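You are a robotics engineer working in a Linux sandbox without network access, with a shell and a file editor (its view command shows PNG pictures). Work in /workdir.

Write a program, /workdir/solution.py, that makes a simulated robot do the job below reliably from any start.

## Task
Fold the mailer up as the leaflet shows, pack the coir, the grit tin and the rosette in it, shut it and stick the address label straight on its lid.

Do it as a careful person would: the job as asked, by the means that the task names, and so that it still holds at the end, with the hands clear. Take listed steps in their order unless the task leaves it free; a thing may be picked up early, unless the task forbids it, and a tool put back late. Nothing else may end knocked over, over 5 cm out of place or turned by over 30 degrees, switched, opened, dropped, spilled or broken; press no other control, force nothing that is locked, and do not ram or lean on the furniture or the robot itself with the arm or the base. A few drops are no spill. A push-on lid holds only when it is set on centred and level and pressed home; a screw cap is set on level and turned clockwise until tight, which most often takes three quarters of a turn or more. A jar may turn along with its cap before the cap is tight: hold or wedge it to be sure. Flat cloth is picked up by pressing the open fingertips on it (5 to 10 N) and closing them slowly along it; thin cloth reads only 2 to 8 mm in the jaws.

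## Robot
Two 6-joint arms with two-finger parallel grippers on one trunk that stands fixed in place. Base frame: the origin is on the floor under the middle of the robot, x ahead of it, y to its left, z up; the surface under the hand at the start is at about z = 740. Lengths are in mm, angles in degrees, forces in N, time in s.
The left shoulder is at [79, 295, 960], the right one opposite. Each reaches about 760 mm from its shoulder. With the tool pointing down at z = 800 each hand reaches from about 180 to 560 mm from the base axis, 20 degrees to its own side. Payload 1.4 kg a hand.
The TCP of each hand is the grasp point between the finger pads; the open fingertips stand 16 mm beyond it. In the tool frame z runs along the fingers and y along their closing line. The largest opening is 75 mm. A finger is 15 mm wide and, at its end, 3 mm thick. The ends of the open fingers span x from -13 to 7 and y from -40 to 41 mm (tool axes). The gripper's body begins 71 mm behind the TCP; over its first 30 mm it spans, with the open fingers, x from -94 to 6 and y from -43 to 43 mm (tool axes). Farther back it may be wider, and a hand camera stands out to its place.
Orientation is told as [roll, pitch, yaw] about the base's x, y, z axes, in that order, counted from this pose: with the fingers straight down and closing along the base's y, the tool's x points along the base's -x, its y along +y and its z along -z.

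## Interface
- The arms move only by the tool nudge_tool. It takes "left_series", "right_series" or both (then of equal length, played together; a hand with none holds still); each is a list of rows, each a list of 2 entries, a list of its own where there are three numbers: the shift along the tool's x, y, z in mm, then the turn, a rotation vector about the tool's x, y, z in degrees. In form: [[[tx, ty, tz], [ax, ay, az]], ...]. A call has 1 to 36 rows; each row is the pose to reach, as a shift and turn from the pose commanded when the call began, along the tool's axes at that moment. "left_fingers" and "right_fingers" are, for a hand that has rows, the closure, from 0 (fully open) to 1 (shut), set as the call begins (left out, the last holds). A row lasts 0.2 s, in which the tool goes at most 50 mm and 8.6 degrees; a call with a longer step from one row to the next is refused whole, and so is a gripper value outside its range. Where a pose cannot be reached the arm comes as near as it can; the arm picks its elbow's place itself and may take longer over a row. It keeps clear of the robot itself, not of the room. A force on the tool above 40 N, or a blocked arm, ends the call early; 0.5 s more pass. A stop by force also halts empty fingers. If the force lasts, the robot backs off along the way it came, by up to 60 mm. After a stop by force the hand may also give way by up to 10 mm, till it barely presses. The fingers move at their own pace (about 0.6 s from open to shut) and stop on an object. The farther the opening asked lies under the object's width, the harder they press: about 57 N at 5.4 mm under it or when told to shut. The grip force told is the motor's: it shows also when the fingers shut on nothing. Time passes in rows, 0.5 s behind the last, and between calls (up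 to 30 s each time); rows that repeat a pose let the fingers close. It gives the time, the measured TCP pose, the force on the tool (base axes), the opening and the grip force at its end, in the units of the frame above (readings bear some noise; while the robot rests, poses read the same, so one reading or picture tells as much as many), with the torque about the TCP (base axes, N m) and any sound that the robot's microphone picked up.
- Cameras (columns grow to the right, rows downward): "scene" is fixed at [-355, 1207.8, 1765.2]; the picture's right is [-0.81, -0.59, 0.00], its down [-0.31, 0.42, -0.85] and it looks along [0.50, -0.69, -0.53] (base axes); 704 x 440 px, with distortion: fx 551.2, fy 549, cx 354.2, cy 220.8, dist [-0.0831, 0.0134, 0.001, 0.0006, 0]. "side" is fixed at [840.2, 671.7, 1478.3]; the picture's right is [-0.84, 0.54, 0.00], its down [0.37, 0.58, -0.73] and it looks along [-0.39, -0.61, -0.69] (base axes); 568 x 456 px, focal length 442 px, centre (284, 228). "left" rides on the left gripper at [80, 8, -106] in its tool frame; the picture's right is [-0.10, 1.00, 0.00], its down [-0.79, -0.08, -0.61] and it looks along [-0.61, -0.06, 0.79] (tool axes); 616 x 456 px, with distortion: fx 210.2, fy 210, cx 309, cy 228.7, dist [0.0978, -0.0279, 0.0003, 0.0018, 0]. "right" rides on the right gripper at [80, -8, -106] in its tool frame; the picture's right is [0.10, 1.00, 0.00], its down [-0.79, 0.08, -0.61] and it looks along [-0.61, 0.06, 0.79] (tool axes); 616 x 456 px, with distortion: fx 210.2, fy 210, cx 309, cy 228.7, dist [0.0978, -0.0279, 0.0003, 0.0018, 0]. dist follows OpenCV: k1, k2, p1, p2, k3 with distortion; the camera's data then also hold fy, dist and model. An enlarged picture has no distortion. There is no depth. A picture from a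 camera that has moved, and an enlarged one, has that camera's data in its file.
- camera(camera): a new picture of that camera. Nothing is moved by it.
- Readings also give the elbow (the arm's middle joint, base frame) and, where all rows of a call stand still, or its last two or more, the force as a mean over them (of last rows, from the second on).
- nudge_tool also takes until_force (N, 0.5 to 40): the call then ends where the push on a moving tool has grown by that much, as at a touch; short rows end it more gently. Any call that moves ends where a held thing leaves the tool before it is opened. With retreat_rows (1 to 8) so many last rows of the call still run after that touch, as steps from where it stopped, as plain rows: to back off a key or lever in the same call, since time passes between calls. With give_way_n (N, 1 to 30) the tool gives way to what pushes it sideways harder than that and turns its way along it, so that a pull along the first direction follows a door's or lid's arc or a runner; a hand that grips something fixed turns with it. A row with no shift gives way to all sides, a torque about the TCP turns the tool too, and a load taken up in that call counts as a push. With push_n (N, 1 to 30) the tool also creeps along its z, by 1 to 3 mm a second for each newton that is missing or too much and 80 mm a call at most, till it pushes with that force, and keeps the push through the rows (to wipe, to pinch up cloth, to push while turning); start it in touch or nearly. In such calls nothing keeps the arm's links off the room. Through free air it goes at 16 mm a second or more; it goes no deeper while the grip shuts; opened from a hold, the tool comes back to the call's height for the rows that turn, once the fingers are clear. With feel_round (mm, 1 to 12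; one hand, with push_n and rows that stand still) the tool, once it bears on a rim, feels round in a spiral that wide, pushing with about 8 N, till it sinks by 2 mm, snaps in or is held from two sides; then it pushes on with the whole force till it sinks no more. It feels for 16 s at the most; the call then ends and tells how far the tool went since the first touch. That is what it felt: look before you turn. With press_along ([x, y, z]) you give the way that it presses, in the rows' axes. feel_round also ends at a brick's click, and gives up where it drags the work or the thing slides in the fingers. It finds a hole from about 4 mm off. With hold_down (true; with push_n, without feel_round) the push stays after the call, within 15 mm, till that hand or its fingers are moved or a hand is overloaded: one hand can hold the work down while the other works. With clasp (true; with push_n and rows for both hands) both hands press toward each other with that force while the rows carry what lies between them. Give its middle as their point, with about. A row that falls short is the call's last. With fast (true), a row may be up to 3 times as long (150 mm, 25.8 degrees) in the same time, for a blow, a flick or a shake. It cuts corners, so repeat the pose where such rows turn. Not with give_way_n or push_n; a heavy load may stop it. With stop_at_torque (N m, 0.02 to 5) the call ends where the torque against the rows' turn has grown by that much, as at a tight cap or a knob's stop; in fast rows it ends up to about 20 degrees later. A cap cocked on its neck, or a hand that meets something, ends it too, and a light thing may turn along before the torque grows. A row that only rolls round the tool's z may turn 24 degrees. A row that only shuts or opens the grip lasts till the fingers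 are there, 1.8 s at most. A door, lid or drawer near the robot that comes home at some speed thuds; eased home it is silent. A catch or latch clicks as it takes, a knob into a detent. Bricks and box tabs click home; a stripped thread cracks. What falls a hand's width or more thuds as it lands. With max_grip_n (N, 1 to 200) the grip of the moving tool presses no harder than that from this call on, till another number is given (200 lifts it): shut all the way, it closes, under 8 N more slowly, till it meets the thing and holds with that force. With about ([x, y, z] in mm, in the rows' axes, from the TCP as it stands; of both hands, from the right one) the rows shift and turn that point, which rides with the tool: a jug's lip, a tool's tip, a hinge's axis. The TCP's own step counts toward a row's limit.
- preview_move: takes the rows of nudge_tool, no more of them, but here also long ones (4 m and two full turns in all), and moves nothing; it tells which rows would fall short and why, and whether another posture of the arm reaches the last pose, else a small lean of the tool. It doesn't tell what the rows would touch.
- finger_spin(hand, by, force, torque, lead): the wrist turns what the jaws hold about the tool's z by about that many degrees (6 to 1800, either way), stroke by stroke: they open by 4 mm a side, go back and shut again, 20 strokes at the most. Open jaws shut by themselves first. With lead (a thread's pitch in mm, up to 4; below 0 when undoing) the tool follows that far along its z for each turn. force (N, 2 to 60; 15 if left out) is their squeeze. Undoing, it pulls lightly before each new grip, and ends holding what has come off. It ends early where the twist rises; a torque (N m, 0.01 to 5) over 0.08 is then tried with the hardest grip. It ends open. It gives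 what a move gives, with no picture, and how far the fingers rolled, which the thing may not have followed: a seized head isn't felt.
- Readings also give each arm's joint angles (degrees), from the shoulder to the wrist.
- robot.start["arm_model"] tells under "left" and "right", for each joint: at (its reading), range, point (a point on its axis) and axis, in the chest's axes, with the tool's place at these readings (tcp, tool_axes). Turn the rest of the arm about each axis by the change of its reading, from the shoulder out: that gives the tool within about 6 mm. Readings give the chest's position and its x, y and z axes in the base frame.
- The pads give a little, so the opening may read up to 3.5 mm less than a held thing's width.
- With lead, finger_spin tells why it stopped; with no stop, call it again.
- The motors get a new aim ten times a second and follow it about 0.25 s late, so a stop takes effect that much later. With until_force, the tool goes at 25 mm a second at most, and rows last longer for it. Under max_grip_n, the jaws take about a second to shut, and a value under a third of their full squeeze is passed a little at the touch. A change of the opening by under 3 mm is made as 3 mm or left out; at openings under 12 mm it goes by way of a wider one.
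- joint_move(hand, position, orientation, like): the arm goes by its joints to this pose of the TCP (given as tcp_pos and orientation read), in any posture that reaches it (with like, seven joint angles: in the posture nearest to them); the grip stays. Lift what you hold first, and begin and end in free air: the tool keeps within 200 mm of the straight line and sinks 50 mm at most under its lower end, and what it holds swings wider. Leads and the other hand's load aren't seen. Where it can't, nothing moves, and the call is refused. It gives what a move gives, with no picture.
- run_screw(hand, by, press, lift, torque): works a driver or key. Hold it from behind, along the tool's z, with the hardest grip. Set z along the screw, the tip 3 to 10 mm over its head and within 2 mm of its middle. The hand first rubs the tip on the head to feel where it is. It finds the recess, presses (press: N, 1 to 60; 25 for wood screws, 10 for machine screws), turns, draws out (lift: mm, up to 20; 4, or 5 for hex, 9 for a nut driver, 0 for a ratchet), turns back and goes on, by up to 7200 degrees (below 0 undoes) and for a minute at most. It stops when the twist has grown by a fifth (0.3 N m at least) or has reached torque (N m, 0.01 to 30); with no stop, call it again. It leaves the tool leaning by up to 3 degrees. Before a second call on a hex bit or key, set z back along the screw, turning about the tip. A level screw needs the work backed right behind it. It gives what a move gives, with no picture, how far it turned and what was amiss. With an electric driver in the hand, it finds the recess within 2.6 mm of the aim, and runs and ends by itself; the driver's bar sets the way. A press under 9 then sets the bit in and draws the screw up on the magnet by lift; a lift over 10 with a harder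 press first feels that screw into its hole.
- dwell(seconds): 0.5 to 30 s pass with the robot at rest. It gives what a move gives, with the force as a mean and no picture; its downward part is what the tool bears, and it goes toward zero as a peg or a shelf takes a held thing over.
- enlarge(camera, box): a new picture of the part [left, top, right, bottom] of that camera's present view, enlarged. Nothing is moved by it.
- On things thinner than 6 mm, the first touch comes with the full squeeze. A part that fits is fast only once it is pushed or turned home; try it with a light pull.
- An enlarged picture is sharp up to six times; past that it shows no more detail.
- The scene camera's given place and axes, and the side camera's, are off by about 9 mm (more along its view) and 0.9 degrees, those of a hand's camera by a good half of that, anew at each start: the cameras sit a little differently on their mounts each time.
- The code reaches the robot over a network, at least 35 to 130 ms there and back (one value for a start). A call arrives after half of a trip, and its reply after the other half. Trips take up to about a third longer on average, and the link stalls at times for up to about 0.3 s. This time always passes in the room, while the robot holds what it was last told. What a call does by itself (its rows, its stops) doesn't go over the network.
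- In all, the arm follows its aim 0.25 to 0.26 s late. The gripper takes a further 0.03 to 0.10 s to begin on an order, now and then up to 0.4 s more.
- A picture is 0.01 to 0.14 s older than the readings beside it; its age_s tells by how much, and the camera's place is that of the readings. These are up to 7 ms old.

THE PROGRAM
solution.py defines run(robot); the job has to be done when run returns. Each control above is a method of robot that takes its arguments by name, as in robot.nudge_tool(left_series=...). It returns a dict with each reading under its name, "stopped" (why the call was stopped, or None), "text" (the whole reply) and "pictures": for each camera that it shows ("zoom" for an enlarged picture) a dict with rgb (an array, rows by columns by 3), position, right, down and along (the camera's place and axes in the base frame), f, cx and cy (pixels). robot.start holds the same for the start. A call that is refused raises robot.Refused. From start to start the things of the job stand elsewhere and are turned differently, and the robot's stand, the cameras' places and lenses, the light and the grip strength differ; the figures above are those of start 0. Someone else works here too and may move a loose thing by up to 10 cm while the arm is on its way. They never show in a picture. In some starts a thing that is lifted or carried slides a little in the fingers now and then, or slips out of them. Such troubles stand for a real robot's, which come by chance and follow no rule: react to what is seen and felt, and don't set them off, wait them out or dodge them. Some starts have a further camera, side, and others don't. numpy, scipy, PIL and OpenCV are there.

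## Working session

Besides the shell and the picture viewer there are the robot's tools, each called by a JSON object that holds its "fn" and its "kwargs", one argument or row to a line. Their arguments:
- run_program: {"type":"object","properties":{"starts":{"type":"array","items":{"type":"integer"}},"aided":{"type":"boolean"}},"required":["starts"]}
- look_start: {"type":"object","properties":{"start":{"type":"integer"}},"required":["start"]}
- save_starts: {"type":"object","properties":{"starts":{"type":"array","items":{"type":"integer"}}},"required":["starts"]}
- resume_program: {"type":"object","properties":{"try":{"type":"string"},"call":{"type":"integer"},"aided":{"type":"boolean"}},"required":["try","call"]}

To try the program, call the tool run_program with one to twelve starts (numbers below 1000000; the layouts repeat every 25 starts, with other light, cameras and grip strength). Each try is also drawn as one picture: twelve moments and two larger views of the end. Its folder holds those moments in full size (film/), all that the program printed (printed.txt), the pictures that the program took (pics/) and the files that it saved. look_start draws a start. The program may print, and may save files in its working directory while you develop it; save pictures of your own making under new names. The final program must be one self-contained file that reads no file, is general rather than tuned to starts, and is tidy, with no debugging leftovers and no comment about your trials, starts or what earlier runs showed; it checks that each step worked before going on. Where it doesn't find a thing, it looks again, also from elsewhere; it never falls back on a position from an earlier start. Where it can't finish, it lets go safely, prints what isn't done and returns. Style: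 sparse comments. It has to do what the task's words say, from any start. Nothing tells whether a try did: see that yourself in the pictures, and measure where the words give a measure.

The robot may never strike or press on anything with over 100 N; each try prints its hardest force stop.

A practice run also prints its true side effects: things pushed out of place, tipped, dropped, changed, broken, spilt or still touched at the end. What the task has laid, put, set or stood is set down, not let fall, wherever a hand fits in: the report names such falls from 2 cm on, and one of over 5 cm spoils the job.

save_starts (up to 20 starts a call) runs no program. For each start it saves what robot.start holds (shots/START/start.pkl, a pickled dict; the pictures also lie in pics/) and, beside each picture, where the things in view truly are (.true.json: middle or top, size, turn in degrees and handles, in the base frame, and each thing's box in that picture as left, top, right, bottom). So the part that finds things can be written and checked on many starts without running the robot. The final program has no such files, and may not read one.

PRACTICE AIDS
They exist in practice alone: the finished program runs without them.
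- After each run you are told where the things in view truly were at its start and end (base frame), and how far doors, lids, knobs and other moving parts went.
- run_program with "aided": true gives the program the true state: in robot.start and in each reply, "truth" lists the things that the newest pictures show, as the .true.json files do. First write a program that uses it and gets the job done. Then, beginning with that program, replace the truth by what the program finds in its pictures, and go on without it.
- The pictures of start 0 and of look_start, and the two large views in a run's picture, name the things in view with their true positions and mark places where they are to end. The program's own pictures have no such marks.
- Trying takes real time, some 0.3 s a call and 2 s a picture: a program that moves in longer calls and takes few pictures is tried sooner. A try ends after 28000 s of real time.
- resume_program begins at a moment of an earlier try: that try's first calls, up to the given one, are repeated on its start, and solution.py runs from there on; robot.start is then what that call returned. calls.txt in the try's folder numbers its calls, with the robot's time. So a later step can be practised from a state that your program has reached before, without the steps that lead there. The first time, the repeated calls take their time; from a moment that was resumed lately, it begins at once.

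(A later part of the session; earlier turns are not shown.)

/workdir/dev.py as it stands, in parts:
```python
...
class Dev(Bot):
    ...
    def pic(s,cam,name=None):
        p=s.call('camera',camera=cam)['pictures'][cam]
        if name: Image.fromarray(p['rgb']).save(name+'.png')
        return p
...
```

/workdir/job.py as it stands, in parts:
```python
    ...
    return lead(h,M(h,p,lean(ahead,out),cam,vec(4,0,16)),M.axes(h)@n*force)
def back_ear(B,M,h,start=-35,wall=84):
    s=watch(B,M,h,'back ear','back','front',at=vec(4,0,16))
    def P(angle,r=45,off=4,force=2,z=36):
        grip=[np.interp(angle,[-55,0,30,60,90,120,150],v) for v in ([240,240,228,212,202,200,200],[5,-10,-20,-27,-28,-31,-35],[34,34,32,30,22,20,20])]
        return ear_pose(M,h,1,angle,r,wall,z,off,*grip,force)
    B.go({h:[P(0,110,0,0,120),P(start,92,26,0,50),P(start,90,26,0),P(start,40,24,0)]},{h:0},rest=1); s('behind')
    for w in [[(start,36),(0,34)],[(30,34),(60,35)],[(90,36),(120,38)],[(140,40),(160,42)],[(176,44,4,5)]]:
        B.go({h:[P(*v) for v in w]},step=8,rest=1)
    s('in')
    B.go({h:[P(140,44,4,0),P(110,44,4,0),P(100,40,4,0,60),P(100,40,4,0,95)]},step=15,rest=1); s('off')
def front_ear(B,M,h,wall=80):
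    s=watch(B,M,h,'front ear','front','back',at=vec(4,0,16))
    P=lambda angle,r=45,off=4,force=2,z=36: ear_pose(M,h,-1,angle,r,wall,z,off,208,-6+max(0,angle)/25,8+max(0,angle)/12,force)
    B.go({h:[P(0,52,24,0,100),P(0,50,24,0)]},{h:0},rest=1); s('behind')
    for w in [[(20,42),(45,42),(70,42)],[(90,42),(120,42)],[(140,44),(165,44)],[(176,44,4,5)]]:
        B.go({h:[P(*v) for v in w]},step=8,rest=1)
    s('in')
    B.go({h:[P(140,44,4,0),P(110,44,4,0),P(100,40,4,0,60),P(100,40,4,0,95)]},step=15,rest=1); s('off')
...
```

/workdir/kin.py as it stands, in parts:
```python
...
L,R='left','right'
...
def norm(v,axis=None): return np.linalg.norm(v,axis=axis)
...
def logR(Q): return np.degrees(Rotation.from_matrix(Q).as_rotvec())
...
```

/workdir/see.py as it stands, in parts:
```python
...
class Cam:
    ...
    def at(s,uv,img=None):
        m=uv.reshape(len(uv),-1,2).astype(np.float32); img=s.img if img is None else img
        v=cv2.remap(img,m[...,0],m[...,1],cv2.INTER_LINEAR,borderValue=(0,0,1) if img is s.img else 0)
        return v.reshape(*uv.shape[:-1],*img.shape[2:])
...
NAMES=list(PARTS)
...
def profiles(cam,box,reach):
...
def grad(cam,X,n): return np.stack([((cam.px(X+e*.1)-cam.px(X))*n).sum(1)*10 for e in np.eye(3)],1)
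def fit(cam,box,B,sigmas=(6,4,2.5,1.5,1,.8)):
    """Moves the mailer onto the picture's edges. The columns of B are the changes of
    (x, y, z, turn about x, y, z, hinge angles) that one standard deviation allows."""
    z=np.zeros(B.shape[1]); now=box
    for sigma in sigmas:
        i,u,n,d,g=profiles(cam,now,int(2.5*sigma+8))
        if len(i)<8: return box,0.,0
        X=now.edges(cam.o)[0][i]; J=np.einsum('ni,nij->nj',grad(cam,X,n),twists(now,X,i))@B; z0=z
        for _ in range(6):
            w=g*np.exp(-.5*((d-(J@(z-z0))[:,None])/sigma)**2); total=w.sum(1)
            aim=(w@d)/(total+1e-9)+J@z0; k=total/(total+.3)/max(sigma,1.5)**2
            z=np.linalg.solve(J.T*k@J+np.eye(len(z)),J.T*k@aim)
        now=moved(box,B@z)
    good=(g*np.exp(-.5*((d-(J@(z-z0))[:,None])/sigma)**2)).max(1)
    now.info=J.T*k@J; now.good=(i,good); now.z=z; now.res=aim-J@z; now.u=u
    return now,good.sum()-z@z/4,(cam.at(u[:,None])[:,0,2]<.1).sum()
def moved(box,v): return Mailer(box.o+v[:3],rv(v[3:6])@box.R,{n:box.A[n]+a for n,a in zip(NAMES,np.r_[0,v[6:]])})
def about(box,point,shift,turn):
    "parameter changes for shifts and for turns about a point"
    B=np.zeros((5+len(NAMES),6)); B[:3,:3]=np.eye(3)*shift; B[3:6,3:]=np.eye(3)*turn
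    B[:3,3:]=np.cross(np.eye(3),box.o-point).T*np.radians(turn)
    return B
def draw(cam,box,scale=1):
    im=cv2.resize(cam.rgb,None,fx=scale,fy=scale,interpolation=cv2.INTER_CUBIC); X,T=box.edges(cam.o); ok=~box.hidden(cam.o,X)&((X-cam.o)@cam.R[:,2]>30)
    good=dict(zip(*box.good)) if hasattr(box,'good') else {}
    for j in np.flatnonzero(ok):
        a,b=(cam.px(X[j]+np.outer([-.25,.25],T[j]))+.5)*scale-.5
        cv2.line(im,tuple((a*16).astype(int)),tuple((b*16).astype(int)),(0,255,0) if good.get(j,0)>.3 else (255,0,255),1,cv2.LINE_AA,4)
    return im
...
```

View /workdir/v/a.png

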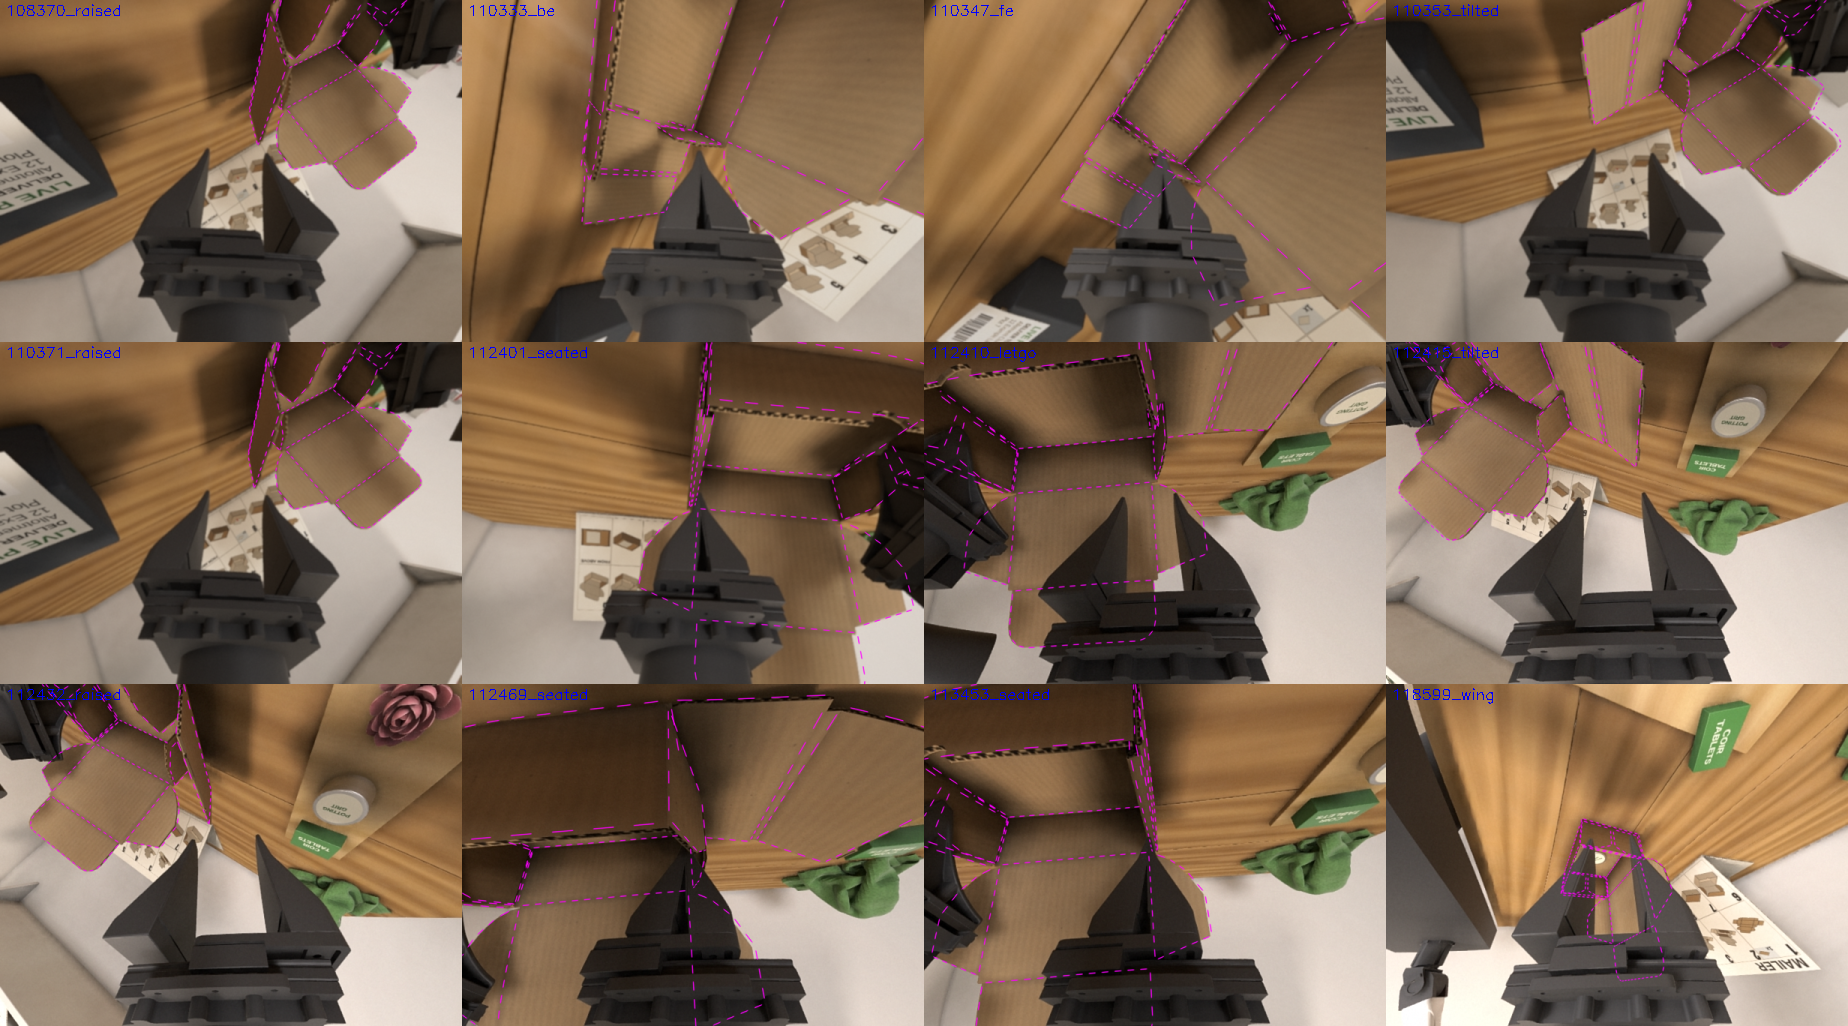

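```bash
cd /workdir && python3 - <<'EOF'
s=open('see.py').read()
s=s.replace('''def fit(cam,box,B,sigmas=(6,4,2.5,1.5,1,.8)):''','''def fit(cam,box,B,sigmas=(6,4,2.5,1.5,1,.8),z=None):''')
s=s.replace("z=np.zeros(B.shape[1]); now=box\n","z=np.zeros(B.shape[1]) if z is None else z; now=moved(box,B@z)\n")
s=s.replace('''def draw(cam,box,scale=1):''','''def likeness(cam,box):
    i,u,n,d,g=profiles(cam,box,6)
    return (g*np.exp(-d*d/4)).max(1,initial=0).sum()-.15*(cam.at(u[:,None])[:,0,2]<.1).sum() if len(i) else 0
def follow(cam,box,shift=8,tilt=0,**loose):
    """The mailer as a picture shows it, from a guess that may be off by the given spreads.
    Also gives the share of edges found and the spread that is left to each angle."""
    hinges=[loose.get(n.replace(' ','_'),1.5) for n in NAMES[1:]]; rigid=about(box,box.o,1,1)*(shift,shift,2*tilt,tilt,tilt,shift/2.5)
    B=np.c_[about(box,cam.o,1,.3),rigid,np.eye(5+len(NAMES))[:,6:]*hinges]; e=np.eye(B.shape[1])
    def worth(z): return likeness(cam,moved(box,B@z))-z@z/4
    def refine(z,sigmas):
        now=fit(cam,box,B,sigmas,z)[0]
        return getattr(now,'z',z)
    starts=[0*e[0]]+[g*e[k] for k in (6,7,9,10,11) for g in (-1.3,1.3) if norm(B[:,k])>2]
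    z=max((refine(z,(6,3.5,2,1.2)) for z in starts),key=worth)
    for _ in range(2):
        for k,spread in enumerate(hinges,12):
            if spread>4:
                best=max((z+e[k]*(v-z[k]) for v in np.arange(-2.6,2.7,3/spread)),key=worth)
                if abs(best[k]-z[k])*spread>2: z=max(z,refine(best,(2,1.2)),key=worth)
        z=max(z,refine(z,(4,2.5,1.5,1)),key=worth)
    now,score,count=fit(cam,box,B,(1,.8),z)
    if not count: return box,0,None
    doubt=np.sqrt(np.diag(B[:,6:]@np.linalg.inv(now.info+e)[6:,6:]@B[:,6:].T))
    found=moved(box,B[:,6:]@now.z[6:]); found.good=now.good  #D
    return found,score/(count+20),doubt
def draw(cam,box,scale=1):''')
open('see.py','w').write(s)
EOF
cat > t7.py <<'EOF'
import pickle,glob,time,sys
from see import *
import dev
p=pickle.load(open('shots/15/start.pkl','rb')); rng=np.random.default_rng(1)
for f in sorted(glob.glob('keep/*.pkl'))[3:]:
    h,rgb,o,Q,box,fresh=pickle.load(open(f,'rb'))
    cam=Cam(dict(p['pictures'][h],rgb=rgb)); cam.o,cam.R=o,Q
    loose={h+'_'+n:15 for n in ('outer','inner','top') if 'raised' in f or 'seated' in f}|{h+'_'+n:12 for n in ('front_ear','back_ear') if 'e.pkl' in f}|dict(back=4,front=4,lid=6)
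    tilt=4 if 'tilted' in f else 0
    for k in range(3):
        v=np.zeros(5+len(NAMES)); v[:2]=rng.normal(size=2)*8; v[5]=rng.normal()*3; v[3]=rng.normal()*tilt
        for n,sg in loose.items(): v[5+NAMES.index(n.replace('_',' '))]=rng.normal()*sg
        t=time.time(); got,q,doubt=follow(cam,moved(box,v),8,tilt,**loose)
        print(f[5:-4].ljust(15),'%.1fs q%.2f'%(time.time()-t,q),(box.R.T@(got.o-box.o)).round(),logR(box.R.T@got.R).round(1),'sd',doubt[[0,1,5]].round(1),' '.join('%s%+.0f(%.0f)'%(n.split('_',1)[-1][:7],got.A[n.replace('_',' ')]-box.A[n.replace('_',' ')],doubt[5+NAMES.index(n.replace('_',' '))]) for n in loose))
EOF
python3 t7.py
```

```text
108370_raised   1.3s q0.47 [-0.  1. -0.] [ 0.  -0.  -0.2] sd [2.1 1.5 0.3] outer+0(1) inner+4(7) top-2(7) back+0(1) front-2(2) lid-1(1)
108370_raised   1.3s q0.48 [-0.  1. -0.] [ 0.  -0.  -0.1] sd [2.1 1.5 0.3] outer-0(1) inner+1(7) top-0(7) back+0(1) front-2(2) lid-1(1)
108370_raised   1.6s q0.46 [-0.  2. -0.] [ 0.  -0.  -0.1] sd [2.1 1.5 0.3] outer-0(1) inner-5(7) top+6(7) back+0(1) front-1(2) lid-1(1)
110333_be       0.8s q0.39 [ 3. -0.  0.] [ 0.   0.  -0.4] sd [1.4 1.3 0.4] front_e+0(1) back_ea-0(1) back-1(1) front+1(0) lid-1(3)
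110333_be       0.8s q0.42 [ 2. -0.  0.] [ 0.   0.  -0.4] sd [1.4 1.3 0.4] front_e+0(1) back_ea-1(1) back-0(1) front+2(0) lid-2(3)
110333_be       0.8s q0.40 [2. 0. 0.] [ 0.   0.  -0.4] sd [1.4 1.3 0.4] front_e-0(1) back_ea-1(1) back-0(1) front+1(0) lid+0(3)
110347_fe       1.0s q0.45 [ 1. -1.  0.] [ 0.   0.  -0.4] sd [1.5 1.2 0.3] front_e-1(1) back_ea-4(2) back-0(1) front+1(0) lid-5(2)
110347_fe       1.1s q0.44 [ 1. -1.  0.] [ 0.   0.  -0.5] sd [1.5 1.2 0.3] front_e-1(1) back_ea-3(2) back-0(1) front+1(0) lid-4(2)
110347_fe       1.0s q0.42 [ 3. -1.  0.] [ 0.   0.  -0.7] sd [1.5 1.2 0.3] front_e-1(1) back_ea+12(1) back+1(1) front-2(0) lid-7(2)
110353_tilted   0.8s q0.46 [ 3. -1. -0.] [ 0.1  0.2 -0.6] sd [2.2 1.8 0.3] back+0(1) front-1(1) lid-0(1)
110353_tilted   0.8s q0.46 [ 3. -1. -0.] [ 0.1  0.2 -0.5] sd [2.2 1.8 0.3] back-0(1) front-1(1) lid-0(1)
110353_tilted   0.8s q0.47 [ 2. -0. -0.] [ 0.1  0.3 -0.5] sd [2.2 1.8 0.3] back+0(1) front-1(1) lid-0(1)
110371_raised   1.4s q0.46 [0. 0. 0.] [ 0.   0.  -0.1] sd [2.  1.5 0.3] outer-0(1) inner-6(7) top+8(7) back+0(1) front+0(2) lid-1(1)
110371_raised   1.3s q0.44 [-0.  1.  0.] [ 0.  0. -0.] sd [2.  1.5 0.3] outer+1(1) inner+29(8) top-29(9) back-2(1) front+1(2) lid+2(1)
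110371_raised   1.2s q0.47 [-1.  0.  0.] [0.  0.  0.1] sd [2.  1.4 0.3] outer-0(1) inner-7(7) top+8(6) back+0(1) front-1(2) lid-1(1)
112401_seated   1.5s q0.36 [ 3. -6.  0.] [ 0.   0.  -0.3] sd [1.3 1.2 0.3] outer-6(0) inner-16(9) top+23(9) back+1(1) front-4(0) lid-0(1)
112401_seated   1.4s q0.36 [ 3. -5.  0.] [ 0.   0.  -0.3] sd [1.3 1.2 0.3] outer-7(0) inner+14(10) top-7(11) back+0(1) front+1(0) lid+0(1)
112401_seated   1.4s q0.42 [ 3. -3.  0.] [ 0.   0.  -0.5] sd [1.3 1.2 0.3] outer+2(0) inner+16(9) top-9(9) back-1(1) front+1(0) lid+1(1)
112410_letgo    0.6s q0.43 [ 0. -1.  0.] [0.  0.  0.2] sd [1.3 1.3 0.3] back-0(1) front+1(1) lid+0(1)
112410_letgo    0.6s q0.42 [ 0. -1.  0.] [ 0.   0.  -0.1] sd [1.4 1.3 0.3] back-0(1) front+1(1) lid+0(1)
112410_letgo    0.6s q0.42 [ 0. -1.  0.] [0.  0.  0.2] sd [1.3 1.3 0.3] back+1(1) front+1(1) lid-2(1)
112415_tilted   0.8s q0.49 [-2. -0. -0.] [ 0.   0.3 -0.7] sd [2.1 1.8 0.3] back-1(1) front+0(1) lid+1(1)
112415_tilted   0.7s q0.49 [-3. -0. -1.] [ 0.   0.2 -0.5] sd [2.1 1.7 0.3] back-1(1) front+0(1) lid-0(1)
112415_tilted   0.8s q0.49 [-0.  1. -1.] [ 0.1 -0.1 -0.2] sd [2.1 1.8 0.3] back-0(1) front-1(1) lid-0(1)
112432_raised   1.3s q0.51 [-0. -2.  0.] [ 0.  0. -0.] sd [2.  1.5 0.3] outer-2(1) inner+4(10) top-1(11) back-0(1) front-1(2) lid-0(1)
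112432_raised   1.3s q0.53 [-2. -2.  0.] [ 0.   0.  -0.1] sd [2.  1.4 0.3] outer-3(1) inner+1(10) top+2(11) back-0(1) front-0(2) lid-0(1)
112432_raised   1.3s q0.48 [-2. -2.  0.] [ 0.   0.  -0.1] sd [2.  1.5 0.3] outer+13(1) inner-8(7) top-35(7) back-0(1) front+1(2) lid-1(1)
112469_seated   1.1s q0.40 [ 1. -1.  0.] [0.  0.  0.1] sd [1.2 1.2 0.3] outer+1(1) inner+2(5) top-4(5) back+2(1) front+2(1) lid-5(1)
112469_seated   1.2s q0.41 [ 1. -1.  0.] [0.  0.  0.1] sd [1.2 1.2 0.3] outer+1(1) inner-0(5) top-1(5) back+2(1) front+2(1) lid-3(1)
112469_seated   1.2s q0.40 [-0. -1.  0.] [0. 0. 0.] sd [1.2 1.2 0.3] outer+3(1) inner-15(6) top+8(6) back+0(1) front+3(1) lid-2(1)
113453_seated   1.5s q0.41 [ 0. -0.  0.] [ 0.   0.  -0.3] sd [1.3 1.2 0.3] outer+5(0) inner-62(4) top+67(4) back-1(1) front+1(0) lid+2(1)
113453_seated   1.4s q0.39 [-0. -1.  0.] [ 0.   0.  -0.2] sd [1.3 1.2 0.3] outer+2(0) inner-5(9) top+13(9) back-1(1) front+2(0) lid+2(1)
113453_seated   1.4s q0.39 [-0. -0.  0.] [ 0.   0.  -0.2] sd [1.3 1.2 0.3] outer+2(0) inner-4(9) top+12(9) back-0(1) front+2(0) lid-0(1)
118599_wing     0.7s q0.34 [1. 1. 0.] [0.  0.  0.1] sd [2.2 1.9 0.4] back+1(1) front-7(1) lid-1(2)
118599_wing     0.7s q0.34 [ 0. -0.  0.] [0.  0.  0.4] sd [2.3 1.9 0.4] back+1(1) front-7(1) lid-1(2)
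118599_wing     0.7s q0.34 [ 1. -1.  0.] [ 0.  0. -0.] sd [2.3 2.  0.4] back+0(1) front-10(1) lid-0(3)
```

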